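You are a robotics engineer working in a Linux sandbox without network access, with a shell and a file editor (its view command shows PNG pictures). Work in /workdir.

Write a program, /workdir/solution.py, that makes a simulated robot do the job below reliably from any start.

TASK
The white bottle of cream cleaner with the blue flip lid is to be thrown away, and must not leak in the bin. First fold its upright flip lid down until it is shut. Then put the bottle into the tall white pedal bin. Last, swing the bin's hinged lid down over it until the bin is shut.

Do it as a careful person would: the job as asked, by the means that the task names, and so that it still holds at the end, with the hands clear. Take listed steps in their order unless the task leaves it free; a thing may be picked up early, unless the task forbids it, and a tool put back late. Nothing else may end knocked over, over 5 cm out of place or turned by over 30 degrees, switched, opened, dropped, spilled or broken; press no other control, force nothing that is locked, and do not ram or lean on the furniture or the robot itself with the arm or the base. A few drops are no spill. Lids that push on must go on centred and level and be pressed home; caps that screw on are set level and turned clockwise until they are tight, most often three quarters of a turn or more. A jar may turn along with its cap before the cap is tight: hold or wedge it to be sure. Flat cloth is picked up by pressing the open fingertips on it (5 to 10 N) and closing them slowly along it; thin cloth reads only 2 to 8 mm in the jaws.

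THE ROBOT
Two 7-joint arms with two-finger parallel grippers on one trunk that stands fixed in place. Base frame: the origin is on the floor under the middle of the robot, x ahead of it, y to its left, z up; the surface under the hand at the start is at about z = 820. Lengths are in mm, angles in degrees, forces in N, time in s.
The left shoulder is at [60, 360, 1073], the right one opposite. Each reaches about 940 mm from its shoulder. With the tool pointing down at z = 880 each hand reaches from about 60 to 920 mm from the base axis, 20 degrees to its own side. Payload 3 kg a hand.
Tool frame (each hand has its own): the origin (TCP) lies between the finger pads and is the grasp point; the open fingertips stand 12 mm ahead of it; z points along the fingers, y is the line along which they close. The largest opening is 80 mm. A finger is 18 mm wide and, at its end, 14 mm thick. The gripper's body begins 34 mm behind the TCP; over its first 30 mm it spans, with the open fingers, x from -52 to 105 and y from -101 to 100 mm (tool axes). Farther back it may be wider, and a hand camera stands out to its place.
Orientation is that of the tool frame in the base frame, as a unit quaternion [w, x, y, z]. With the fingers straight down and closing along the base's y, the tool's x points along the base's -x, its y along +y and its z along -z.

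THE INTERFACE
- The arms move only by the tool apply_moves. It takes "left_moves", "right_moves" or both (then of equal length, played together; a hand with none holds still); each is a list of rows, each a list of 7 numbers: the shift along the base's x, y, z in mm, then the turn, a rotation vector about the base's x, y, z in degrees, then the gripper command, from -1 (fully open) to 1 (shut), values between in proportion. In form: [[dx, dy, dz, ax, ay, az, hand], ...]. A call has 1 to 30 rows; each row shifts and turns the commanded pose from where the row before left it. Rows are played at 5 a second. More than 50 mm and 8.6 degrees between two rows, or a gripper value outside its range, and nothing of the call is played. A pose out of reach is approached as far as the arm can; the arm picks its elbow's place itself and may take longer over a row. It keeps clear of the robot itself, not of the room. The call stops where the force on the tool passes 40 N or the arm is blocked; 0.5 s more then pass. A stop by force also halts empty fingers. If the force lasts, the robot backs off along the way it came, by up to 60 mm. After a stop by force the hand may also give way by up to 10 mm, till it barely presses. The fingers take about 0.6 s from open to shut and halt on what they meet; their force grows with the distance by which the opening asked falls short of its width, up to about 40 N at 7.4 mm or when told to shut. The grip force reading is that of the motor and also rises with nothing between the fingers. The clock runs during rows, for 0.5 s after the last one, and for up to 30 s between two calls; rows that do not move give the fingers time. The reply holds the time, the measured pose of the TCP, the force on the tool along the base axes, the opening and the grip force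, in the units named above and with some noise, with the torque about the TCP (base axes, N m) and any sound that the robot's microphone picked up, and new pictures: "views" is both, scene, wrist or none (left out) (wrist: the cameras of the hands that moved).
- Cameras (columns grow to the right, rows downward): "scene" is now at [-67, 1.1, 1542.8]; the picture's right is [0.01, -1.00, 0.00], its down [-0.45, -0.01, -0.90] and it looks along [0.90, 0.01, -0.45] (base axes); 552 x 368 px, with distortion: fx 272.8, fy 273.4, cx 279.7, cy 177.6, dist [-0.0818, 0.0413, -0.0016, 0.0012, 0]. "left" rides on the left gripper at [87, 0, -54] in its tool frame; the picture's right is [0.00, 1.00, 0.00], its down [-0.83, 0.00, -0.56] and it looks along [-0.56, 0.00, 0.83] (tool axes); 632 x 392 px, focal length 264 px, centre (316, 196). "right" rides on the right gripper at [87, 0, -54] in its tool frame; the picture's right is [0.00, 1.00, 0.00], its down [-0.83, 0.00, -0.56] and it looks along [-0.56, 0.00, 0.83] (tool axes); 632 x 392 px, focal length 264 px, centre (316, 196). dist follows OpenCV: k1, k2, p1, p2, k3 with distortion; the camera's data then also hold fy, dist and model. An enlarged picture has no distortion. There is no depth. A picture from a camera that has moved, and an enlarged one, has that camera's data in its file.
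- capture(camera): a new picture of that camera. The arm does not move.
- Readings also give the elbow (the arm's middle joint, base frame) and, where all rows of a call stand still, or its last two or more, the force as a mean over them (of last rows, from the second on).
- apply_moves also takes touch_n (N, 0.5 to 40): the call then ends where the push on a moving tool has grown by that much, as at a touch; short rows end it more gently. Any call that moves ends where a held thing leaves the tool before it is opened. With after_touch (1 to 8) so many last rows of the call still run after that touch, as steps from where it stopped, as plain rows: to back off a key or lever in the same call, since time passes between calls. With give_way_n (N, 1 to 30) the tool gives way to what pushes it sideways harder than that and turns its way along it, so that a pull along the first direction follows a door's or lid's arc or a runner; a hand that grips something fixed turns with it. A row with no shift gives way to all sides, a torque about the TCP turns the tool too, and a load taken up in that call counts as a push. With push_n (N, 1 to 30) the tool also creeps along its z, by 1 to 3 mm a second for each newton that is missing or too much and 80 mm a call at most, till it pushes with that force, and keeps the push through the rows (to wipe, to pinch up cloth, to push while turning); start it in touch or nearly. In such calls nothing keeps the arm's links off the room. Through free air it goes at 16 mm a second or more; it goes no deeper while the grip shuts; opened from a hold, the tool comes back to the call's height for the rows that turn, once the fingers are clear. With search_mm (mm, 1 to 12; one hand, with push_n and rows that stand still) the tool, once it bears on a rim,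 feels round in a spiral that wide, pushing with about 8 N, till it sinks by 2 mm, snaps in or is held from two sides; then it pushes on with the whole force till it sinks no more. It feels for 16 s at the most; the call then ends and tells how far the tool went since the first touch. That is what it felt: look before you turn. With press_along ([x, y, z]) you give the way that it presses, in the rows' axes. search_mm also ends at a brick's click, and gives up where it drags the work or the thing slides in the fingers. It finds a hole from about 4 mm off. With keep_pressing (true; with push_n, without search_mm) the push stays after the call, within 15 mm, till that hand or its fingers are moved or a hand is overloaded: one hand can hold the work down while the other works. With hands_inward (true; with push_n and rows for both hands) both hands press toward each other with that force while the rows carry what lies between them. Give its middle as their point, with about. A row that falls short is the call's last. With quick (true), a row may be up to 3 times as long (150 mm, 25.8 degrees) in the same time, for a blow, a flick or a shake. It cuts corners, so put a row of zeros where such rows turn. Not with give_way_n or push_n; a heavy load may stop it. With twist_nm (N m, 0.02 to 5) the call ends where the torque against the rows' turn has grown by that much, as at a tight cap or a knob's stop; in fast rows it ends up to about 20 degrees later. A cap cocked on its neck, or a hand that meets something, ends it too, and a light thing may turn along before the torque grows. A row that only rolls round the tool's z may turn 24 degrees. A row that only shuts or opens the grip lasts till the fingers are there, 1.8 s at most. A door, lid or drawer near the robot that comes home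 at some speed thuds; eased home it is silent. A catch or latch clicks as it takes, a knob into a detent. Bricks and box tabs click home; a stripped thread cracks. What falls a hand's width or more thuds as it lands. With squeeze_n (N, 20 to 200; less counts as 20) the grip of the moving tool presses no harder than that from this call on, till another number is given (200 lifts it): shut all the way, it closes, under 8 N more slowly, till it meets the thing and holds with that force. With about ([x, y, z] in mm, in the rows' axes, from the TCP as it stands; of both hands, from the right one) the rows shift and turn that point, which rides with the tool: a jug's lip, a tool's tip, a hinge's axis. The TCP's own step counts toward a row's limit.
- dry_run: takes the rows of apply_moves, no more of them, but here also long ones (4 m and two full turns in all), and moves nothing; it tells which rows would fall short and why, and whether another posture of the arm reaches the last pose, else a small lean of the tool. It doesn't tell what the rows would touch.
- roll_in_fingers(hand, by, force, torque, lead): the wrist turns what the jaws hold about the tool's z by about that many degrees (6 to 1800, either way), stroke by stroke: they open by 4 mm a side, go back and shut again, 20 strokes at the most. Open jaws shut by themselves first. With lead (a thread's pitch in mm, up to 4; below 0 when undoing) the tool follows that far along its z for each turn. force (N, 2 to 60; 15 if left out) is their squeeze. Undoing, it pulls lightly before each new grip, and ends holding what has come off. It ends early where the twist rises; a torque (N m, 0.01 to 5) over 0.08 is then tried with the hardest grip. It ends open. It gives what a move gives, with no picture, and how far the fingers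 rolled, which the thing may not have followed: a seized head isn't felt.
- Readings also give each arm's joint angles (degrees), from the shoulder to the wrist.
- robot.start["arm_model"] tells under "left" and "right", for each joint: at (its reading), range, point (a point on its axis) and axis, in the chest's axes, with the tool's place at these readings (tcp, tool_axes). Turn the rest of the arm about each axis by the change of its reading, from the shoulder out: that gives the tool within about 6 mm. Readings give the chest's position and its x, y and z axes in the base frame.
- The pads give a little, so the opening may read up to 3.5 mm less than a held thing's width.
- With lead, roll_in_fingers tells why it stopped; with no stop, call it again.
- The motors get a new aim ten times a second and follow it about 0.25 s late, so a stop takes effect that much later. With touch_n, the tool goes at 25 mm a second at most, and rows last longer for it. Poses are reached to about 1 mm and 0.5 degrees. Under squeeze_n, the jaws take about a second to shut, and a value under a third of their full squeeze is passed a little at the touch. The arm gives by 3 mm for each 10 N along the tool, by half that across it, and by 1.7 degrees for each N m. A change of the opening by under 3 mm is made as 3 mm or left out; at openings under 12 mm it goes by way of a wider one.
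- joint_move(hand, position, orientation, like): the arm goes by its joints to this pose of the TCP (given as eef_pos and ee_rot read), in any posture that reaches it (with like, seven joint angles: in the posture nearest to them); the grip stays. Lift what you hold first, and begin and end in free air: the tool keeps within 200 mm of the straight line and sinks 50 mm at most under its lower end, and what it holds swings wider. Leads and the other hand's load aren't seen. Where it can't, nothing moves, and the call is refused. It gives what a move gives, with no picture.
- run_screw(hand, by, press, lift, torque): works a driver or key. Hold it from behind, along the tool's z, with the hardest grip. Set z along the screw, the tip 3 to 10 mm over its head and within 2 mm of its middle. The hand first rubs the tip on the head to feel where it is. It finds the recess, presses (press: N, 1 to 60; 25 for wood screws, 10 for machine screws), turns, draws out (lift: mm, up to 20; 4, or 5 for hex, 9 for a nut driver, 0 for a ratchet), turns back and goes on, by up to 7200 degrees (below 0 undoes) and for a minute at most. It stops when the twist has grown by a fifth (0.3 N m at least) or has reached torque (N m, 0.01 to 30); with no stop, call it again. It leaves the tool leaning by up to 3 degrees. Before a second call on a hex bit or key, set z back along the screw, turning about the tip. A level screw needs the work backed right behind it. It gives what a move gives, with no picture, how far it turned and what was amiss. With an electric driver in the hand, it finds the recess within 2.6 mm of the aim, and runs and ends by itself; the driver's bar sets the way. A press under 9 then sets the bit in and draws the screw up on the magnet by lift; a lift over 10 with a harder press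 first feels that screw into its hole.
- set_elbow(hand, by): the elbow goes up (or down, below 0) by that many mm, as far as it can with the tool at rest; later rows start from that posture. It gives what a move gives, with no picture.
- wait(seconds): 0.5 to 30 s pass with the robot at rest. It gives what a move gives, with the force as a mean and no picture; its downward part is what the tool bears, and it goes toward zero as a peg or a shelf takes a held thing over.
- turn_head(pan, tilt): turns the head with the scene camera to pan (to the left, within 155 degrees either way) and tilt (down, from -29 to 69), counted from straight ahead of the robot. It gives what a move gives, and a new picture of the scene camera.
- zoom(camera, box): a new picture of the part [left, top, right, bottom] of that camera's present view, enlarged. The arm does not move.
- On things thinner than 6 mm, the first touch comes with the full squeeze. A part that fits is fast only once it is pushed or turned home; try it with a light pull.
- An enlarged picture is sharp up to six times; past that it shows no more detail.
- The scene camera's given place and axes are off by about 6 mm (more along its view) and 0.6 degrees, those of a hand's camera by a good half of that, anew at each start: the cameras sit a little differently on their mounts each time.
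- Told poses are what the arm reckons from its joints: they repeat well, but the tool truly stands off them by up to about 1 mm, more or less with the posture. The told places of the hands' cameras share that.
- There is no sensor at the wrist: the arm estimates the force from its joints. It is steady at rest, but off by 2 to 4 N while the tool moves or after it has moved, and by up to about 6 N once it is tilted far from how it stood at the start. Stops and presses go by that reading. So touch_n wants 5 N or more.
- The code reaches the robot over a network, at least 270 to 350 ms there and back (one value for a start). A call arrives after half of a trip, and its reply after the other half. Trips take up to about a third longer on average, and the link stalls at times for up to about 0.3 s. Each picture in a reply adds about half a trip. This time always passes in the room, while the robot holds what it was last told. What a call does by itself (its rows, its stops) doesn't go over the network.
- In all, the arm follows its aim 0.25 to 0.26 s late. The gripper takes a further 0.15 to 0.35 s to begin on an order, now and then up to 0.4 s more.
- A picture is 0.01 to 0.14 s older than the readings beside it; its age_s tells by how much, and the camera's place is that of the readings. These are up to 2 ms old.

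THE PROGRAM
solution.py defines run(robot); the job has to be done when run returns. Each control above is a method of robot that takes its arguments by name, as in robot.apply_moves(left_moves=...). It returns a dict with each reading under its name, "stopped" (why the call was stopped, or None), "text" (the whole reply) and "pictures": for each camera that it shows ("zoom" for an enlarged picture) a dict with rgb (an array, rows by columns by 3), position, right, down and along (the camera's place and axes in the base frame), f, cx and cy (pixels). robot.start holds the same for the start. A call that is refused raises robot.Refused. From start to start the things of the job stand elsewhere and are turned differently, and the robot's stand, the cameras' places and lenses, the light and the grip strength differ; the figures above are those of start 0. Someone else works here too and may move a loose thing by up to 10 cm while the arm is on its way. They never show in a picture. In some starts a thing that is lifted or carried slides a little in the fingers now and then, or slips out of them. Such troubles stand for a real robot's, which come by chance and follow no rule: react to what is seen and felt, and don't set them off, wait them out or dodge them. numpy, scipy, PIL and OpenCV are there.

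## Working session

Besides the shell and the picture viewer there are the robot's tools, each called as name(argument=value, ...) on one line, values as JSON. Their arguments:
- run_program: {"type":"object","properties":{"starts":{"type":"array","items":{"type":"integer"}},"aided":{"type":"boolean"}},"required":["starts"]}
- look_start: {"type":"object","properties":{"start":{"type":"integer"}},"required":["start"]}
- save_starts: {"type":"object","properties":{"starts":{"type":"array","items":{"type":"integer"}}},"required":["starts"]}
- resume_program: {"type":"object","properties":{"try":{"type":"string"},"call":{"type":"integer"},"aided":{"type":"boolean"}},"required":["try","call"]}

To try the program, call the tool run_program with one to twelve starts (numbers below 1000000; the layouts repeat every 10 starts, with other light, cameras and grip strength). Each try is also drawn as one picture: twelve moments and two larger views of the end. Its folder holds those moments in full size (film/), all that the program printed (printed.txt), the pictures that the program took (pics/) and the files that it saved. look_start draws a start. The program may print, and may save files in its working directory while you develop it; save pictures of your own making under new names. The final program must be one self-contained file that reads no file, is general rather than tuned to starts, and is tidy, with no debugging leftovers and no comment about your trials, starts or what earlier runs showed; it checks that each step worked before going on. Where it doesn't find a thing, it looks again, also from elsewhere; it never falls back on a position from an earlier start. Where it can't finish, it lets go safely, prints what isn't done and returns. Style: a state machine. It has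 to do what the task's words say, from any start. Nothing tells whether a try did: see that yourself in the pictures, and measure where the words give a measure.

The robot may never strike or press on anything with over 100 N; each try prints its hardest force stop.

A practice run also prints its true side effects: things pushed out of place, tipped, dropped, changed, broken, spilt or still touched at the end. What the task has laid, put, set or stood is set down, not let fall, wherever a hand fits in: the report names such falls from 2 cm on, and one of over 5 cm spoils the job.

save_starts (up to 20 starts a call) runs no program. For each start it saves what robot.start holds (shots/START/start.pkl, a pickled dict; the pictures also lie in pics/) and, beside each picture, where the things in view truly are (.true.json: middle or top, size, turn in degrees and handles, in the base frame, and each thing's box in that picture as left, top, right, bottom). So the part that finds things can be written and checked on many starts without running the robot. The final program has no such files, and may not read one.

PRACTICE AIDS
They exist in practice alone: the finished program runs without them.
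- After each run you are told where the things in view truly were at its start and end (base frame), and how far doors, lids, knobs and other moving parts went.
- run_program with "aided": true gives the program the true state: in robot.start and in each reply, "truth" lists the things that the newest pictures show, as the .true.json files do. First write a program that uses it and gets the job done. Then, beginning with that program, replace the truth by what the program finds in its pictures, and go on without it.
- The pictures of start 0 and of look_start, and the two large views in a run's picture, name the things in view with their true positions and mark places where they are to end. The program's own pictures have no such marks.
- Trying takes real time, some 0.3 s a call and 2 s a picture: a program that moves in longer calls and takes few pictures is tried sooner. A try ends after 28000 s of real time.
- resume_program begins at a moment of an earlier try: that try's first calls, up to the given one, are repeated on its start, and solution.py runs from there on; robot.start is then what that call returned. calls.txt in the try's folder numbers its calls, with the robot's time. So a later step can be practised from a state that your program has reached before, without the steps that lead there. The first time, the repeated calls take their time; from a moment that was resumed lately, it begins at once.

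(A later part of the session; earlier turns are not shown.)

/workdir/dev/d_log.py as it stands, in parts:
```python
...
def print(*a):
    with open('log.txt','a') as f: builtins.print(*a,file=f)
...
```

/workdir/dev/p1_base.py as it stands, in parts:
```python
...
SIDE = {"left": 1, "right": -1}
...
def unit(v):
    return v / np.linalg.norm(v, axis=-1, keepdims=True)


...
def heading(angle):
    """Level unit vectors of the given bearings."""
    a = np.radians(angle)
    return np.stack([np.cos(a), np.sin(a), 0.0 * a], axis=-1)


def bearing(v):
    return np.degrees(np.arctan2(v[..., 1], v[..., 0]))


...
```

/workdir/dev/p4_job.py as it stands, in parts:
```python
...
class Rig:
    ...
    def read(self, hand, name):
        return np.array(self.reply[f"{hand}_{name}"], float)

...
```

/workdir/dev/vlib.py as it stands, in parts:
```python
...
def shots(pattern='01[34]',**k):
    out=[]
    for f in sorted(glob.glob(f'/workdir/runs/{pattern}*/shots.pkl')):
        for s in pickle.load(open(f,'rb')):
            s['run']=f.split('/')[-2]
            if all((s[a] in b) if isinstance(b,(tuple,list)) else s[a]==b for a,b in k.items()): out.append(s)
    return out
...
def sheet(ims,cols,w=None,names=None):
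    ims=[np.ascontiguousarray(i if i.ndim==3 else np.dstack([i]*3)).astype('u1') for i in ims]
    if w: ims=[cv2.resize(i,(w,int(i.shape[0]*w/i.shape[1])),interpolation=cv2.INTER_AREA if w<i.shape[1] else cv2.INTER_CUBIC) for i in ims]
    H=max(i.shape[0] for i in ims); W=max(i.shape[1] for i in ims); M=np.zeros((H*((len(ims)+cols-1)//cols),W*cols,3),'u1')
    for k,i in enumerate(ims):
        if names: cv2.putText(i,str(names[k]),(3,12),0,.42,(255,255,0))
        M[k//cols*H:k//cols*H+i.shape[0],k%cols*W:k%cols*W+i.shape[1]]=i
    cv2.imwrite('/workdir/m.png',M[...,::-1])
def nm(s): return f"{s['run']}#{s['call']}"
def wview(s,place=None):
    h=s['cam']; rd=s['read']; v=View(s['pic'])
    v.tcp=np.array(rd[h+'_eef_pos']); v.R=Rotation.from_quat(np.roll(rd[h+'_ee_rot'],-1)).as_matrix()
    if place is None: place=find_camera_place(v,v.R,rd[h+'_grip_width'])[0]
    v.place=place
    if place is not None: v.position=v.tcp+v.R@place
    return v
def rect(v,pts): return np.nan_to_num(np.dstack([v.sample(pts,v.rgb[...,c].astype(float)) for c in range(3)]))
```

```bash
cd /workdir/dev; cat d_log.py d_tfall.py d_resume.py d_until.py d_drop.py vlib.py; cat /workdir/lg.py
```

```text
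# ---- dev: logging ----
import builtins, pickle, time, traceback
np.set_printoptions(precision=1,suppress=True,linewidth=200)
def print(*a):
    with open('log.txt','a') as f: builtins.print(*a,file=f)
TRUTH={}; SHOTS=[]; STATE=['']
def true_bin():
    B=TRUTH['pedal bin']; L=TRUTH['pedal bin lid']
    return Bin(np.array(B['centre'][:2]+[820.]),float(bearing(np.cross(L['axis'],UP))),L['now'])
def true_bottle():
    b=TRUTH['cream cleaner']; f=TRUTH['cream cleaner flip lid']
    return Bottle(np.array(b['centre'][:2]+[b['foot_top_z'][0]]),float(bearing(np.cross(UP,f['axis']))),f['now'])
class Spy:
    def __init__(s,r): s.r=r; s.start=r.start; s.Refused=r.Refused; s.n=0; s.last=r.start; s.note(r.start); s.prev=None
    def note(s,o):
        for t in o.get('truth') or []: TRUTH[t['name']]=t
    def __getattr__(s,name):
        def call(**k):
            o=getattr(s.r,name)(**k); s.n+=1; s.note(o)
            if 'left_eef_pos' in o: s.last=o
            for cam,p in (o.get('pictures') or {}).items():
                SHOTS.append(dict(state=STATE[0],call=s.n,cam=k.get('camera',cam),zoom=cam=='zoom',pic=p,truth={n:t for n,t in TRUTH.items() if 'cream' in n or 'pedal' in n},fresh=[t['name'] for t in o.get('truth') or []],
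                    read={n:v for n,v in s.last.items() if n.startswith(('left_','right_'))}))
            extra=[l for l in o['text'].split('\n') if l.startswith('heard') or 'reach' in l or 'slid' in l]
            if name=='apply_moves':
                h='left' if 'left_moves' in k else 'right'
                print(f"  #{s.n} [{o['t']:.1f}] {h} {len(k[h+'_moves'])}r p",np.array(o[h+'_eef_pos']),'F',o[h+'_wrist_force'],'w',o[h+'_grip_width'],o[h+'_grasp_force'],'q',np.round(o[h+'_joint angles']).astype(int).tolist(),(o['stopped'] or '')[:80],*[e[:150] for e in extra])
            else: print(f"  #{s.n} {name}",k,*extra)
            if 'cream cleaner' in TRUTH and 'pedal bin lid' in TRUTH and 'cream cleaner flip lid' in TRUTH:
                b=TRUTH['cream cleaner']; now=f"bottle {b['centre']} tilt {b['tilt']} flip {TRUTH['cream cleaner flip lid']['now']} bin {TRUTH['pedal bin']['centre'][:2]} {TRUTH['pedal bin']['yaw']} lid {TRUTH['pedal bin lid']['now']}"
                if now!=s.prev: print('        TRUTH',now); s.prev=now
            return o
        return call
def _wrap_plan(name):
    f=getattr(Planner,name)
    def g(self,*a,**k):
        t=time.process_time(); p=f(self,*a,**k)
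        if name!='route' or p.settings is not None: print(f"    plan {name} {p.hand} cost {p.cost:.1f} fault {p.fault:.1f} t {time.process_time()-t:.1f}",' '.join(f'{n}:{l.room.min():.0f}' for n,l in p.legs.items()),'' if name=='route' else np.round(p.settings).astype(int).tolist(), 'q',np.round(np.degrees(list(p.legs.values())[0].q)).astype(int).tolist())
        return p
    setattr(Planner,name,g)
for _n in [n for n in vars(Planner) if not n.startswith('_') and n not in ('search','outward','take')]: _wrap_plan(_n)
def _wrap_state(name):
    f=getattr(Job,name)
    def g(self):
        STATE[0]=name; print('STATE',name)
        try: return f(self)
        finally: print('    EST',*([self.bottle.foot,round(float(self.bottle.facing)),round(float(self.bottle.flip))] if self.bottle else []),'|',*([self.bin.foot,round(float(self.bin.hinge),1),self.bin.lid] if self.bin else []))
    g.__name__=name; setattr(Job,name,g)
_names=list(vars(Job))
for _n in _names[_names.index('draw_back'):]:
    if callable(getattr(Job,_n)) and not _n.startswith('_'): _wrap_state(_n)
_run=run
def run(robot):
    try: _run(Spy(robot))
    except Exception: print(traceback.format_exc()); raise
    finally: pickle.dump(SHOTS,open('shots.pkl','wb'))

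# ---- dev: the fallen bottle from the truth ----
def true_fallen():
    c=np.array(TRUTH['cream cleaner']['centre']); u=unit(np.array(TRUTH['cream cleaner flip lid']['centre'])-c)
    return Fallen(c+92.0*u,float(bearing(-u)))
def fit_fallen(views,guess): return true_fallen(),1.0
def fallen_bottles(view):
    f=true_fallen(); p=view.project(f.cap)
    return [(f,1.0)] if f.cap[2]>800 and 20<p[0]<612 and 20<p[1]<300 else []

# ---- dev: a resumed start gets pictures, and what the job knew of the bottle ----
import glob as _glob
_run2=run
_init=Job.__init__
def _resumed(self,robot):
    _init(self,robot)
    mine=np.array(robot.capture(camera='scene')['pictures']['scene']['position'])
    for f in sorted(_glob.glob('/workdir/runs/0[2-9]*/shots.pkl'))[::-1]:
        S=[s for s in pickle.load(open(f,'rb')) if s['state']=='find_bottle' and not s['zoom'] and s['truth']['cream cleaner']['tilt']<3]
        if S and length(np.array(S[0]['pic']['position'])-mine)<0.2 and S[0]['truth']['pedal bin']['centre'][:2]==approx(TRUTH['pedal bin']['centre'][:2]): break
    else: return print('NOTE no earlier run')
    T=S[0]['truth']; v=View(S[0]['pic']); print('NOTE resumed from',f)
    self.bottle=Bottle(np.array(T['cream cleaner']['centre'][:2]+[820.]),T['cream cleaner']['yaw']-90,0.)
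    self.scene,self.counter=v,Counter(v,self.bottle)
class approx:
    def __init__(s,v): s.v=np.array(v)
    def __eq__(s,o): return length(s.v-o)<20
Job.__init__=_resumed
def _first(self):
    for hand in SIDE:
        self.rig.jaws[hand]=OPEN
        p=self.rig.poses[hand]
        if p[2]<1300: self.rig.shift(hand,(1300-p[2])*UP,40.)
        if p[0]>320: self.rig.shift(hand,np.array([300-p[0],0,0]),40.)
    return _back(self)
_back=Job.draw_back; Job.draw_back=_first
def run(robot):
    robot.start['pictures']={h:robot.capture(camera=h)['pictures'][h] for h in SIDE}
    _run2(robot)

# ---- dev: stop once the bottle stands again ----
def _halt(self):
    print('NOTE halt',TRUTH['cream cleaner']['centre'],TRUTH['cream cleaner']['tilt'],'flip',TRUTH['cream cleaner flip lid']['now']); self.bin=self.bottle=None
_sb=Job.stand_bottle_up; STOOD=[]
def _sb2(self):
    r=_sb(self); STOOD.append(1); return r
_sb2.__name__='stand_bottle_up'; Job.stand_bottle_up=_sb2
_fl=Job.fold_flip_lid
def _fl2(self): return _halt(self) if STOOD else _fl(self)
_fl2.__name__='fold_flip_lid'; Job.fold_flip_lid=_fl2

# ---- dev: let the bottle go at a random row of the first carry ----
DROPPED=[]
DROP_RANGE=(5,26)
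_step=Rig.step_through
def _dropping(self,hand,poses,**o):
    if STATE[0]=='put_in_bin' and not DROPPED and len(poses)>20 and self.is_holding(hand):
        seed=int(abs(np.sum(self.robot.start['pictures']['scene']['position']))*1000)%100003
        k=int(np.random.default_rng(seed).integers(*DROP_RANGE)); DROPPED.append(k)
        path=np.vstack([self.poses[hand],poses[:k+3]]); axes=pose_axes(path)
        turns=Rotation.from_matrix(axes[1:]@axes[:-1].swapaxes(1,2)).as_rotvec(degrees=True)
        rows=np.column_stack([np.diff(path[:,:3],axis=0),turns,np.where(np.arange(k+3)>=k,-0.15,1.)])
        print('NOTE drop at row',k,'of',len(poses),poses[k][:3])
        self.reply=self.robot.apply_moves(**{hand+'_moves':rows.tolist()}); self.poses[hand]=self.measured_pose(hand,path[-1,3])
        _step(self,hand,self.poses[hand][None]); return 'dropped'
    return _step(self,hand,poses,**o)
Rig.step_through=_dropping
import sys,time,pickle,json,glob,builtins
exec(open('/workdir/dev/p1_base.py').read())
import os
if os.path.exists('/workdir/dev/p2_vision.py'): exec(open('/workdir/dev/p2_vision.py').read())
np.set_printoptions(precision=1,suppress=True,linewidth=190)
def tbin(T):
    B=T['pedal bin']; L=T['pedal bin lid']
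    return Bin(np.array(B['centre'][:2]+[820.]),float(bearing(np.cross(L['axis'],UP))),L['now'])
def tbot(T):
    b=T['cream cleaner']; f=T['cream cleaner flip lid']
    return Bottle(np.array(b['centre'][:2]+[b['foot_top_z'][0]]),float(bearing(np.cross(UP,f['axis']))),f['now'])
def shots(pattern='01[34]',**k):
    out=[]
    for f in sorted(glob.glob(f'/workdir/runs/{pattern}*/shots.pkl')):
        for s in pickle.load(open(f,'rb')):
            s['run']=f.split('/')[-2]
            if all((s[a] in b) if isinstance(b,(tuple,list)) else s[a]==b for a,b in k.items()): out.append(s)
    return out
def starts():
    out=[]
    for s in sorted(int(d) for d in os.listdir('/workdir/shots')):
        d=pickle.load(open(f'/workdir/shots/{s}/start.pkl','rb'))
        T={t['name']:t for t in json.load(open(f'/workdir/shots/{s}/pics/000_scene.true.json'))['things']}
        out.append(dict(pic=d['pictures']['scene'],truth=T,run=f's{s}',call=0,state='start',zoom=False,cam='scene'))
    return out
def sheet(ims,cols,w=None,names=None):
    ims=[np.ascontiguousarray(i if i.ndim==3 else np.dstack([i]*3)).astype('u1') for i in ims]
    if w: ims=[cv2.resize(i,(w,int(i.shape[0]*w/i.shape[1])),interpolation=cv2.INTER_AREA if w<i.shape[1] else cv2.INTER_CUBIC) for i in ims]
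    H=max(i.shape[0] for i in ims); W=max(i.shape[1] for i in ims); M=np.zeros((H*((len(ims)+cols-1)//cols),W*cols,3),'u1')
    for k,i in enumerate(ims):
        if names: cv2.putText(i,str(names[k]),(3,12),0,.42,(255,255,0))
        M[k//cols*H:k//cols*H+i.shape[0],k%cols*W:k%cols*W+i.shape[1]]=i
    cv2.imwrite('/workdir/m.png',M[...,::-1])
def nm(s): return f"{s['run']}#{s['call']}"
def wview(s,place=None):
    h=s['cam']; rd=s['read']; v=View(s['pic'])
    v.tcp=np.array(rd[h+'_eef_pos']); v.R=Rotation.from_quat(np.roll(rd[h+'_ee_rot'],-1)).as_matrix()
    if place is None: place=find_camera_place(v,v.R,rd[h+'_grip_width'])[0]
    v.place=place
    if place is not None: v.position=v.tcp+v.R@place
    return v
def rect(v,pts): return np.nan_to_num(np.dstack([v.sample(pts,v.rgb[...,c].astype(float)) for c in range(3)]))
import sys,re,glob
f=sorted(glob.glob(f'/workdir/runs/{sys.argv[1]}*/log.txt'))[0]; want=sys.argv[2].split(',') if len(sys.argv)>2 else None; st=''
for l in open(f).read().split('\n'):
    if l.startswith('STATE'): st=l[6:]
    if l.startswith(('STATE','Setback','NOTE','Not done','Done','Traceback')) or not want or any(w in st for w in want):
        if l.startswith('    EST') or 'plan route' in l: continue
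        l=re.sub(r' q \[.*?\]','',l); l=re.sub(r' bin \[.*','',l); l=re.sub(r' +',' ',l)
        print(l[:190])
```

```bash
cd /workdir; ls; ls runs 2>/dev/null | tail -12; python3 /workdir/lg.py 033 fallen,stand,drag | cut -c1-230 | head -90
```

```text
dev
lg.py
m.png
mont.py
pics
res.py
runs
shots
slips.py
solution.py
start0
summ.py
029_start215
029_start216
029_start217
029_start218
029_start219
029_start220
029_start221
030_start219
031_start46
032_start212
033_start220
034_start39
NOTE resumed from /workdir/runs/029_start220/shots.pkl
STATE draw_back
Setback in _first: row 1 steps farther than a row can; nothing moved
STATE get_clear
STATE find_bin
STATE look_into_bin
Setback in look_into_bin: 'right'
STATE get_clear
STATE find_bin
STATE look_into_bin
STATE find_bottle
STATE find_fallen
 plan view_of right cost 15.3 fault 0.0 t 0.1 start:51 [10, 2, 15, 380]
 #32 [117.1] right 11r p [ 599.5 -91. 1106.3] F [1.2, 1.0, 0.5] w 79.2 0.0 
 #33 capture {'camera': 'right'}
STATE stand_bottle_up
 plan stand_up right cost 35.9 fault 0.0 t 1.7 start:15 reach:4 lift:18 lower:118 leave:121 [0, 6, -2, 1, -1, -2, 2, 60]
 #34 [124.5] right 17r p [574.5 -29.5 989.8] F [-0.8, 0.5, 1.8] w 79.2 0.0 
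 #35 capture {'camera': 'right'}
 plan stand_up right cost 32.5 fault 0.0 t 1.7 start:15 reach:4 lift:18 lower:136 leave:140 [0, 6, -1, 1, -1, 0, 0, 2]
 #36 [129.4] right 9r p [574.5 -28.9 840.4] F [-0.1, -0.4, 1.7] w 79.2 0.0 
 #37 [131.5] right 1r p [574.7 -29.5 839.7] F [-1.1, 1.5, 1.2] w 39.1 40.5 
 #38 [137.2] right 24r p [ 662.5 -202.2 1045.3] F [-1.3, 2.1, -5.0] w 39.1 41.3 
 TRUTH bottle [695.0, -269.0, 993.0] tilt 54 flip -0.0
 #39 [138.4] right 2r p [ 661.5 -201.1 1023.7] F [-1.8, 2.5, -7.0] w 39.1 40.7 
 TRUTH bottle [697.0, -266.0, 971.0] tilt 54 flip -0.0
 #40 [140.6] right 7r p [ 661.5 -201.9 1007.7] F [-0.9, 1.1, -4.6] w 39.1 40.9 
 TRUTH bottle [697.0, -267.0, 956.0] tilt 53 flip -0.0
 #41 [142.5] right 1r p [ 661.1 -202.4 1008.1] F [0.4, -0.1, 1.3] w 79.6 0.1 
 TRUTH bottle [701.0, -243.0, 843.0] tilt 90 flip 0.0
 #42 [144.0] right 4r p [ 662.2 -203.5 1118.9] F [-0.5, 2.0, -0.3] w 79.6 0.1 
 #43 capture {'camera': 'right'}
Setback in stand_bottle_up: the bottle isn't where it was
STATE get_clear
STATE find_bin
STATE look_into_bin
STATE find_bottle
STATE find_fallen
 plan view_of right cost 15.4 fault 0.0 t 0.1 start:50 [11, 2, 15, 380]
 #69 [182.4] right 11r p [ 619.3 -93.8 1103.5] F [0.0, 1.7, 0.5] w 79.6 0.0 
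 #70 capture {'camera': 'right'}
STATE stand_bottle_up
 plan stand_up right cost 7.0 fault 0.0 t 1.5 start:23 reach:28 lift:51 lower:145 leave:153 [0, -2, -2, 1, 1, -54, 9, -12]
 #71 [187.8] right 12r p [ 663.5 -159.9 988.6] F [2.1, 1.2, 0.7] w 79.6 0.0 
 #72 capture {'camera': 'right'}
 plan stand_up right cost 4.7 fault 0.0 t 1.5 start:23 reach:28 lift:51 lower:147 leave:154 [0, -2, -1, 1, -1, -47, 20, -7]
 #73 [192.2] right 7r p [ 664.3 -159.7 838.9] F [0.6, 0.1, 1.7] w 79.6 0.2 
 #74 [193.9] right 1r p [ 664.3 -159.7 838.7] F [1.7, -0.3, 2.2] w 39.1 41.4 
 TRUTH bottle [702.0, -243.0, 843.0] tilt 90 flip 0.0
 #75 [199.6] right 24r p [ 745.5 -336.5 1043.9] F [0.4, 0.8, -6.1] w 39.4 40.8 
 TRUTH bottle [777.0, -406.0, 996.0] tilt 57 flip -0.0
 #76 [201.3] right 4r p [ 698.6 -317.1 1022.8] F [2.3, 1.6, -4.7] w 39.4 40.8 
 TRUTH bottle [722.0, -390.0, 974.0] tilt 57 flip -0.0
 #77 [203.5] right 7r p [ 698.6 -316.7 1006.3] F [-0.3, 0.3, -7.4] w 39.4 41.0 
 TRUTH bottle [722.0, -389.0, 958.0] tilt 57 flip -0.0
 #78 [204.9] right 1r p [ 698.6 -317. 1006.7] F [-0.1, 2.7, 0.4] w 79.2 0.0 
 TRUTH bottle [716.0, -374.0, 843.0] tilt 90 flip 0.0
 #79 [206.6] right 4r p [ 699.4 -319.2 1117. ] F [-0.6, 2.1, -0.1] w 79.2 0.0 
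 #80 capture {'camera': 'right'}
Setback in stand_bottle_up: the bottle isn't where it was
STATE get_clear
STATE find_bin
STATE look_into_bin
STATE find_bottle
STATE find_fallen
 plan view_of right cost 15.4 fault 0.0 t 0.1 start:47 [2, 4, 15, 380]
 #106 [242.5] right 11r p [ 640.1 -95.1 1101.7] F [0.9, 2.2, 0.8] w 79.2 0.1 
 #107 capture {'camera': 'right'}
STATE stand_bottle_up
 plan stand_up right cost 5.7 fault 0.0 t 1.4 start:23 reach:28 lift:51 lower:126 leave:133 [1, -1, 0, 1, -1, -5, 13, 1]
 #108 [247.7] right 12r p [ 690. -286.5 988.1] F [-1.5, 2.9, 1.1] w 79.2 0.1 
 #109 capture {'camera': 'right'}
 plan stand_up right cost 3.1 fault 0.0 t 1.4 start:23 reach:28 lift:51 lower:123 leave:126 [1, 0, 0, 1, -1, -4, 6, 2]
 #110 [250.6] right 1r p [ 689.9 -286.9 987.8] F [2.5, 3.2, 0.2] w 79.2 0.0 
 #111 [252.9] right 7r p [ 689.8 -286.8 838.1] F [0.5, 1.3, 0.4] w 79.2 0.0 
 #112 [254.7] right 1r p [ 689.9 -286.7 838.2] F [1.1, 2.0, 0.2] w 39.4 41.3 
 TRUTH bottle [717.0, -374.0, 843.0] tilt 90 flip 0.0
 #113 [260.3] right 24r p [ 747.6 -472.4 1044.1] F [0.0, 3.6, -6.5] w 39.1 41.3 
 TRUTH bottle [767.0, -536.0, 980.0] tilt 45 flip -0.0
 #114 [261.6] right 2r p [ 743. -467. 1022.8] F [0.8, 3.0, -5.6] w 39.1 40.8 
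 TRUTH bottle [764.0, -530.0, 959.0] tilt 45 flip -0.0
 #115 [263.8] right 7r p [ 742.9 -466.8 1006.4] F [0.4, 1.6, -5.4] w 39.1 40.6 
 TRUTH bottle [764.0, -530.0, 942.0] tilt 45 flip -0.0
 #116 [265.3] right 1r p [ 743.2 -466.7 1006.9] F [-0.1, 2.5, 0.2] w 79.6 0.1 
 TRUTH bottle [748.0, -499.0, 843.0] tilt 90 flip 0.0
 #117 [266.9] right 4r p [ 742.9 -466.5 1117.2] F [-0.3, 2.4, 0.2] w 79.6 0.2 
 #118 capture {'camera': 'right'}
Setback in stand_bottle_up: the bottle isn't where it was
STATE get_clear
STATE find_bin
```

```bash
cd /workdir; for r in 030 032 034; do echo == $r; python3 /workdir/lg.py $r stand | cut -c1-200 | grep -v "^STATE" | head -24; done; cat dev/x_swivel.py
```

```text
== 030
NOTE resumed from /workdir/runs/029_start219/shots.pkl
 plan stand_up left cost 71.7 fault 137.4 t 1.6 start:-22 reach:-49 lift:-48 lower:17 leave:116 [0, -1, 6, 1, 7, -54, -124, 3]
 plan stand_up right cost 72.4 fault 96.0 t 1.7 start:-24 reach:-25 lift:-30 lower:20 leave:77 [1, -10, 1, 1, 15, -46, -49, 3]
 plan stand_up right cost 67.2 fault 91.1 t 1.8 start:-22 reach:-22 lift:-30 lower:107 leave:100 [0, 3, 0, 1, 4, 39, -62, -31]
 plan stand_up left cost 87.7 fault 109.3 t 1.6 start:-32 reach:-32 lift:-27 lower:65 leave:19 [0, -12, -17, 1, 35, 42, -78, -20]
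 plan stand_up right cost 11.6 fault 0.0 t 1.6 start:28 reach:13 lift:35 lower:99 leave:99 [-1, 1, 1, 1, 0, 23, 4, 4]
 #48 [161.5] right 9r p [ 583.9 -114.3 987.3] F [0.0, 2.4, -1.8] w 79.6 0.0 
 #49 capture {'camera': 'right'}
 plan stand_up right cost 9.6 fault 0.0 t 1.4 start:28 reach:13 lift:35 lower:102 leave:102 [-1, 0, 0, 1, 0, 17, 1, 4]
 #50 [164.7] right 1r p [ 584. -114.6 987. ] F [-0.4, 1.3, -0.8] w 79.6 0.1 
 #51 [167.1] right 8r p [ 584.2 -114.1 837.7] F [0.8, 1.5, -1.9] w 79.6 0.1 
 #52 [170.4] right 1r p [ 584.2 -114.4 837.7] F [1.0, 1.2, -1.6] w 39.4 20.6 
 TRUTH bottle [502.0, -155.0, 843.0] tilt 90 flip 0.0
 #53 [172.0] right 25r p [ 574.6 -119. 896. ] F [-0.7, 1.4, -1.2] w 36.0 0.1 stopped in row 5 (right hand): the held thing left the tool; the commanded pose 
 TRUTH bottle [500.0, -156.0, 843.0] tilt 90 flip 0.0
Setback in stand_bottle_up: stopped in row 5 (right hand): the held thing left the tool; the commanded pose is now the measured one
 plan stand_up right cost 10.9 fault 0.0 t 1.5 start:28 reach:13 lift:35 lower:76 leave:74 [0, 0, 0, 1, 0, 18, 0, 0]
 #79 [210.4] right 5r p [ 585.6 -112.7 994.9] F [-1.0, 2.2, -2.5] w 79.6 0.1 
 #80 capture {'camera': 'right'}
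 plan stand_up right cost 9.6 fault 0.0 t 1.4 start:28 reach:13 lift:35 lower:70 leave:68 [0, 0, 0, 1, 0, 18, 0, -2]
 #81 [214.9] right 8r p [ 585.5 -112.5 845.1] F [-1.1, 1.3, -2.0] w 79.6 0.1 
 #82 [218.2] right 1r p [ 585.7 -113.5 845.4] F [0.1, 1.4, -4.0] w 39.4 20.4 
 TRUTH bottle [500.0, -156.0, 843.0] tilt 90 flip 0.0
 #83 [224.0] right 25r p [ 409.8 -202.7 1048.9] F [1.0, 1.4, -9.1] w 39.4 20.7 
== 032
NOTE resumed from /workdir/runs/029_start212/shots.pkl
 plan stand_up right cost 11.6 fault 0.0 t 1.7 start:27 reach:36 lift:20 lower:17 leave:64 [0, -2, -2, 1, 7, -134, -69, 15]
 #29 [104.5] right 3r p [ 726.5 -89.7 1025.5] F [-0.1, 0.8, 0.9] w 79.9 0.1 
 #30 capture {'camera': 'right'}
 plan stand_up right cost 9.9 fault 0.0 t 1.5 start:27 reach:37 lift:17 lower:18 leave:54 [0, -2, 1, 1, 4, -125, -62, -15]
 #31 [108.9] right 7r p [726.8 -88.6 874.6] F [0.8, -0.3, -0.1] w 79.9 0.0 
 #32 [110.5] right 1r p [726.7 -88.7 874.8] F [0.8, 0.0, 0.2] w 39.2 23.1 
 TRUTH bottle [635.0, -78.0, 877.0] tilt 90 flip 0.0
 #33 [115.6] right 21r p [ 591. -76.9 1080.4] F [0.5, -2.2, -6.1] w 39.2 22.8 
 TRUTH bottle [585.0, -77.0, 984.0] tilt 7 flip -0.0
 #34 [118.3] right 9r p [ 465.5 -139.6 1025.8] F [0.1, -0.7, -5.1] w 39.2 22.7 
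 TRUTH bottle [460.0, -138.0, 929.0] tilt 7 flip -0.0
 #35 [119.9] right 7r p [ 465.9 -139.6 1022. ] F [-0.3, -0.5, -4.6] w 39.2 23.5 stopped in row 4 (right hand): the force on the tool changed by as much as was a
 TRUTH bottle [460.0, -138.0, 926.0] tilt 7 flip -0.0
 #36 [121.8] right 1r p [ 466.1 -139.4 1022.1] F [-0.2, -0.7, 1.3] w 79.9 0.0 
 TRUTH bottle [448.0, -134.0, 923.0] tilt 0 flip -0.0
 #37 [123.5] right 4r p [ 468.3 -141.2 1119.5] F [0.9, 0.3, 0.4] w 79.9 0.0 
 #38 capture {'camera': 'right'}
 #39 [126.7] right 8r p [ 299.5 -429.9 1300. ] F [-0.3, -0.7, 0.8] w 79.9 0.3 
NOTE halt [448.0, -134.0, 923.0] 0 flip -0.0
Not done: the flip lid is not shut; the bottle is not in the bin; the bin is not shut
== 034
NOTE resumed from /workdir/runs/021_start39/shots.pkl
 plan stand_up left cost 42.9 fault 0.0 t 1.7 start:22 reach:12 lift:14 lower:28 leave:30 [0, 0, -7, 1, -24, 57, -35, 1]
 plan stand_up right cost 18.7 fault 0.0 t 1.7 start:22 reach:16 lift:16 lower:32 leave:62 [-1, 8, 2, 1, -25, 56, -68, -42]
 #27 [98.1] right 15r p [362.3 202.1 989.2] F [0.3, 1.6, -0.3] w 79.4 0.1 
 #28 capture {'camera': 'right'}
 plan stand_up right cost 13.5 fault 0.0 t 1.4 start:22 reach:17 lift:15 lower:23 leave:21 [0, 9, 1, 1, -25, 51, -5, -18]
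 #29 [101.9] right 1r p [362.7 202.9 989.7] F [1.7, 1.4, -0.4] w 79.4 0.1 
 #30 [104.1] right 7r p [362.5 203.1 839.5] F [1.5, 2.4, -1.0] w 79.4 0.0 
 #31 [105.7] right 1r p [362.7 203. 839.5] F [2.0, 2.5, -0.7] w 39.2 35.2 
 #32 [111.3] right 24r p [ 373.5 7.1 1044.2] F [0.7, 1.5, -7.3] w 38.8 35.2 
 TRUTH bottle [378.0, -12.0, 952.0] tilt 11 flip -0.0
 #33 [112.9] right 4r p [ 423.8 2.5 1024.4] F [-0.7, 2.0, -6.7] w 38.8 35.1 
 TRUTH bottle [421.0, -15.0, 932.0] tilt 10 flip -0.0
 #34 [114.9] right 7r p [ 424.2 2.4 1016.8] F [0.8, 1.6, -6.6] w 38.8 35.1 stopped in row 6 (right hand): the force on the tool changed by as much as was a
 TRUTH bottle [421.0, -15.0, 924.0] tilt 10 flip -0.0
 #35 [116.9] right 1r p [ 424.7 1.7 1017.1] F [0.8, 1.4, -1.3] w 80.1 0.1 
 TRUTH bottle [417.0, -40.0, 924.0] tilt 4 flip -0.0
 #36 [118.5] right 4r p [ 422.5 4.1 1120.2] F [0.9, 1.2, -2.3] w 80.1 0.2 
 TRUTH bottle [419.0, -32.0, 923.0] tilt 0 flip -0.0
 #37 capture {'camera': 'right'}
 TRUTH bottle [419.0, -34.0, 923.0] tilt 0 flip -0.0
 #38 [122.7] right 13r p [ 299.3 -430.6 1300.3] F [0.4, 1.0, -0.5] w 80.1 0.1 
 TRUTH bottle [419.0, -33.0, 923.0] tilt 0 flip -0.0
NOTE halt [419.0, -33.0, 923.0] 0 flip -0.0

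def _where(self,hand,tag):
    b=TRUTH['cream cleaner']; c=np.array(b['centre']); u=unit(np.array(TRUTH['cream cleaner flip lid']['centre'])-c)
    rel=self.rig.read(hand,'eef_pos')-c; R=self.rig.tool_axes(hand)
    print('NOTE',tag,'h %.1f'%(102.5+rel@u),'off %.1f'%(rel@np.cross(R[:,1],u)),'tilt',b['tilt'],'rel %.0f'%np.degrees(np.arctan2(-u@R[:,0],-u@R[:,2])),'foot',b['foot_top_z'][0],'flip',TRUTH['cream cleaner flip lid']['now'],'w',self.rig.read(hand,'grip_width'),self.rig.read(hand,'grasp_force'))
def _exp(self):
    for squeeze,dh,dz in EXP:
        f=true_fallen(); f.cap=f.along(dh)+dz*UP; self.fallen=f
        plan=self.best_hand(lambda p:p.stand_up(self.fallen,self.counter),f.cap,40.,1); hand=plan.hand
        self.go_to_start(plan); self.grip_cap(plan,squeeze); print('NOTE ---',squeeze,dh,dz,plan.settings); _where(self,hand,'grip')
        P=self.rig.steps_along(hand,plan.legs['lift'],14.); ok=True
        for i in range(0,len(P),5):
            t=self.rig.step_through(hand,P[i:i+5]); _where(self,hand,i)
            if t: ok=False; break
        if ok:
            self.rig.step_through(hand,P[::-1][:-1]); _where(self,hand,'back')
        self.rig.set_jaws(hand,OPEN); self.rig.shift(hand,150*UP,30.)
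        if TRUTH['cream cleaner']['tilt']<45: break
    self.bin=self.bottle=None
Job.stand_bottle_up=_exp
def _ff(self): self.fallen=true_fallen(); return self.stand_bottle_up
Job.find_bottle=_ff
EXP=[(200,0,0),(20,0,0),(200,5,0),(200,3,-4)]
```

```bash
cd /workdir/dev; cat > e25.py <<'E'
exec(open('/workdir/dev/vlib.py').read())
S=[s for s in shots('03[0-4]')+shots('029_start2[12][029]')+shots('026') if s['cam'] in SIDE and not s['zoom'] and s['truth'].get('cream cleaner',{}).get('tilt',0)>45 and s['state'] in ('find_fallen','stand_bottle_up','drag_bottle_clear','move_bottle')]
print(len(S))
for s in S: print(nm(s),s['state'],s['truth']['cream cleaner']['centre'],s['truth']['cream cleaner']['tilt'],s['truth']['cream cleaner flip lid']['now'],s['pic']['position'])
pick=[S[i] for i in np.linspace(0,len(S)-1,9).astype(int)]
sheet([s['pic']['rgb'].copy() for s in pick],3,520,[nm(s) for s in pick])
E
python3 e25.py
```

```text
46
030_start219#21 find_fallen [623.0, -20.0, 856.0] 86 -0.0 [ 399.1 -122.1 1179.1]
030_start219#24 find_fallen [623.0, -20.0, 856.0] 86 -0.0 [ 238.3   75.7 1178.9]
030_start219#27 find_fallen [623.0, -20.0, 856.0] 86 -0.0 [ 632.  -118.8 1178.2]
030_start219#29 drag_bottle_clear [623.0, -20.0, 856.0] 86 -0.0 [ 626.4 -119.7 1015.2]
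030_start219#37 find_fallen [509.0, -69.0, 843.0] 90 0.0 [ 514.8 -219.6 1179.8]
030_start219#39 drag_bottle_clear [509.0, -69.0, 843.0] 90 0.0 [ 501.4 -151.5 1054.2]
030_start219#47 find_fallen [502.0, -154.0, 843.0] 90 0.0 [ 510.7 -222.6 1172.2]
030_start219#49 stand_bottle_up [502.0, -154.0, 843.0] 90 0.0 [ 508.1 -153.5 1042.5]
030_start219#78 find_fallen [501.0, -157.0, 843.0] 90 0.0 [ 398.1 -111.  1180.1]
030_start219#80 stand_bottle_up [501.0, -157.0, 843.0] 90 0.0 [ 508.  -152.3 1049.1]
032_start212#22 find_fallen [635.0, -79.0, 877.0] 90 0.0 [ 336.2 -125.1 1179.9]
032_start212#25 find_fallen [635.0, -79.0, 877.0] 90 0.0 [ 166.3  102.4 1177.7]
032_start212#28 find_fallen [635.0, -79.0, 877.0] 90 0.0 [ 552.3  -99.4 1173.5]
032_start212#30 stand_bottle_up [635.0, -79.0, 877.0] 90 0.0 [ 638.8  -78.7 1076.4]
033_start220#33 find_fallen [615.0, -110.0, 843.0] 90 0.0 [ 531.2 -104.3 1180.1]
033_start220#35 stand_bottle_up [615.0, -110.0, 843.0] 90 0.0 [ 611.2 -100.8 1052.9]
033_start220#43 stand_bottle_up [701.0, -243.0, 843.0] 90 0.0 [ 705.1 -279.9 1171.4]
033_start220#70 find_fallen [701.0, -243.0, 843.0] 90 0.0 [ 551.7 -109.5 1177.3]
033_start220#72 stand_bottle_up [701.0, -243.0, 843.0] 90 0.0 [ 628.7  -83.5 1045.7]
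033_start220#80 stand_bottle_up [716.0, -374.0, 843.0] 90 0.0 [ 674.  -237.7 1172.8]
033_start220#107 find_fallen [716.0, -374.0, 843.0] 90 0.0 [ 570.8 -101.5 1175.9]
033_start220#109 stand_bottle_up [716.0, -374.0, 843.0] 90 0.0 [ 665.  -204.7 1042.8]
033_start220#118 stand_bottle_up [748.0, -499.0, 843.0] 90 0.0 [ 715.6 -383.8 1170. ]
033_start220#144 find_fallen [748.0, -499.0, 843.0] 90 0.0 [ 585.6 -101.9 1176.4]
033_start220#146 stand_bottle_up [748.0, -499.0, 843.0] 90 0.0 [ 692.2 -328.3 1037.8]
033_start220#178 find_fallen [748.0, -502.0, 843.0] 90 0.0 [ 585.  -103.7 1177.9]
033_start220#180 stand_bottle_up [748.0, -502.0, 843.0] 90 0.0 [ 690.4 -331.2 1039.8]
033_start220#212 find_fallen [765.0, -528.0, 843.0] 90 0.0 [ 585.9 -111.2 1177.4]
033_start220#215 find_fallen [765.0, -528.0, 843.0] 90 0.0 [ 370.6   25.  1178.2]
033_start220#217 find_fallen [765.0, -528.0, 843.0] 90 0.0 [ 653.4   60.6 1284.9]
033_start220#219 find_fallen [765.0, -528.0, 843.0] 90 0.0 [ 337.1  180.4 1178.9]
033_start220#221 find_fallen [765.0, -528.0, 843.0] 90 0.0 [ 768.1   74.8 1291. ]
033_start220#223 find_fallen [765.0, -528.0, 843.0] 90 0.0 [ 487.4  307.3 1168. ]
033_start220#249 find_fallen [765.0, -528.0, 843.0] 90 0.0 [ 581.9 -104.9 1178.3]
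033_start220#251 stand_bottle_up [765.0, -528.0, 843.0] 90 0.0 [ 713.8 -354.4 1039.8]
033_start220#259 stand_bottle_up [750.0, -591.0, 843.0] 90 0.0 [ 692.  -489.3 1173.6]
033_start220#284 find_fallen [750.0, -591.0, 843.0] 90 0.0 [ 585.6 -115.1 1180.2]
033_start220#287 find_fallen [750.0, -591.0, 843.0] 90 0.0 [ 368.8   25.1 1180.1]
033_start220#289 find_fallen [750.0, -591.0, 843.0] 90 0.0 [ 658.2  100.5 1286.1]
033_start220#291 find_fallen [750.0, -591.0, 843.0] 90 0.0 [ 332.2  197.  1181.2]
033_start220#293 find_fallen [750.0, -591.0, 843.0] 90 0.0 [ 563.6  525.4 1166.5]
033_start220#296 stand_bottle_up [750.0, -591.0, 843.0] 90 0.0 [ 653.5 -441.6 1044.8]
033_start220#304 stand_bottle_up [745.0, -576.0, 843.0] 90 0.0 [ 687.9 -488.7 1174.6]
034_start39#26 find_fallen [378.0, 113.0, 843.0] 90 -0.0 [ 398.3 -113.7 1180.3]
034_start39#28 stand_bottle_up [378.0, 113.0, 843.0] 90 -0.0 [ 376.4  125.5 1053.9]
029_start220#28 move_bottle [615.0, -110.0, 843.0] 90 0.0 [ 665.5 -201.  1172.4]
```

View /workdir/m.png

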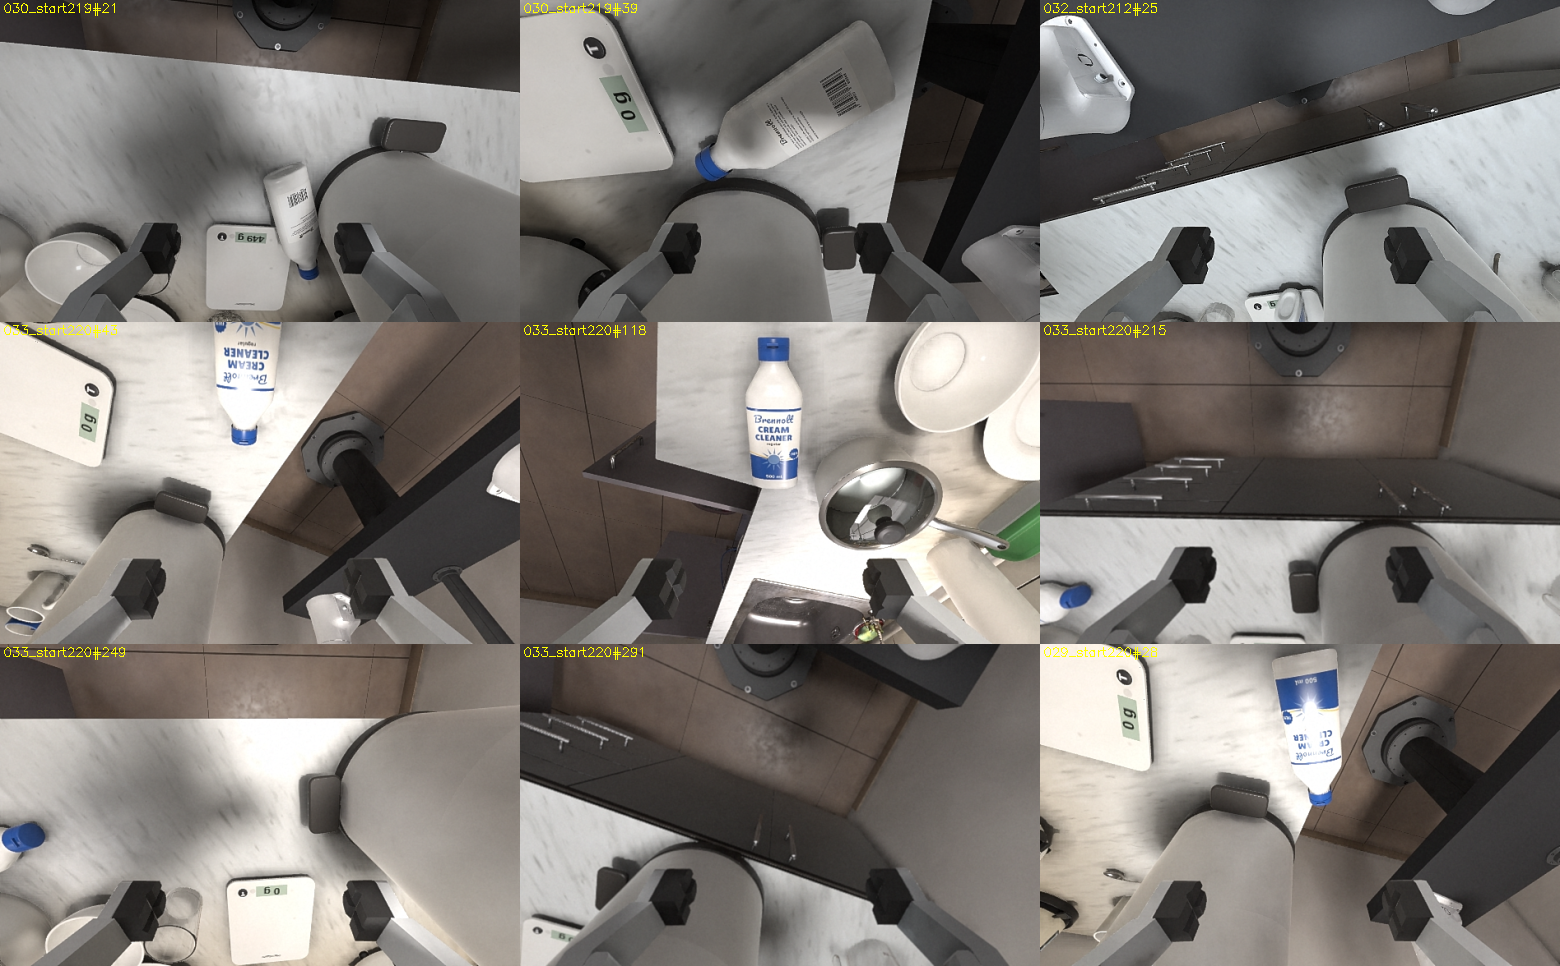

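```bash
cd /workdir/dev; cat >> vlib.py <<'E'
def tfallen(T):
    c=np.array(T['cream cleaner']['centre']); u=unit(np.array(T['cream cleaner flip lid']['centre'])-c)
    return c+92.0*u,float(bearing(-u))
def fshots(*pats):
    return [s for p in pats for s in shots(p) if s['cam'] in SIDE and not s['zoom'] and s['truth'].get('cream cleaner',{}).get('tilt',0)>45 and s['state'] in ('find_fallen','stand_bottle_up','drag_bottle_clear','move_bottle','look_again')]
E
cat > e26.py <<'E'
exec(open('/workdir/dev/vlib.py').read())
S={nm(s):s for s in fshots('03[0-4]')}
ims=[];names=['030_start219#49','032_start212#30','033_start220#118','034_start39#28','033_start220#72','032_start212#28']
for n in names:
    s=S[n]; v=wview(s); cap,way=tfallen(s['truth']); print(n,cap,way,s['truth']['cream cleaner'],s['truth']['cream cleaner flip lid'])
    h=np.arange(-15,235,.5); a=np.arange(-60,60,.5)
    P=cap+(194.5-h)[:,None,None]*heading(way)+a[None,:,None]*heading(way+90)
    im=np.ascontiguousarray(rect(v,P)[::-1]).astype('u1')
    for hh in range(0,230,20):
        y=int((235-hh)*2); cv2.line(im,(0,y),(14,y),(255,0,0)); cv2.putText(im,str(hh),(0,y-2),0,.35,(255,0,0))
    for aa in (-40,-20,20,40):
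        for hh in range(0,230,10): cv2.circle(im,(int((aa+60)*2),int((235-hh)*2)),1,(255,0,0))
    ims.append(im)
sheet(ims,6)
E
python3 e26.py | cut -c1-700 | head -3
```

```text
030_start219#49 [ 583.9 -112.2  843. ] -152.95947609047414 {'name': 'cream cleaner', 'centre': [502.0, -154.0, 843.0], 'size': [80.0, 46.0, 205.0], 'yaw': 117.0, 'tilt': 90, 'foot_top_z': [820.0, 866.0]} {'name': 'cream cleaner flip lid', 'centre': [598.0, -105.0, 843.0], 'handles': [[595.0, -106.0, 821.0]], 'moves': 'turns', 'axis': [0.46, -0.89, 0.0], 'pivot': [594.0, -106.0, 863.0], 'now': 0.0, 'shut_open': [0.0, 150.0]}
032_start212#30 [726.3 -90.1 877. ] 173.07278187399083 {'name': 'cream cleaner', 'centre': [635.0, -79.0, 877.0], 'size': [80.0, 46.0, 205.0], 'yaw': -95.0, 'tilt': 90, 'foot_top_z': [835.0, 920.0]} {'name': 'cream cleaner flip lid', 'centre': [742.0, -92.0, 877.0], 'handles': [[741.0, -71.0, 879.0]], 'moves': 'turns', 'axis': [0.01, 0.11, -0.99], 'pivot': [735.0, -112.0, 875.0], 'now': 0.0, 'shut_open': [0.0, 150.0]}
033_start220#118 [ 718.9 -411.7  843. ] -71.56505117707799 {'name': 'cream cleaner', 'centre': [748.0, -499.0, 843.0], 'size': [80.0, 46.0, 205.0], 'yaw': 19.0, 'tilt': 90, 'foot_top_z': [818.0, 867.0]} {'name': 'cream cleaner flip lid', 'centre': [714.0, -397.0, 843.0], 'handles': [[714.0, -400.0, 864.0]], 'moves': 'turns', 'axis': [-0.95, -0.32, -0.04], 'pivot': [716.0, -400.0, 822.0], 'now': 0.0, 'shut_open': [0.0, 150.0]}
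```

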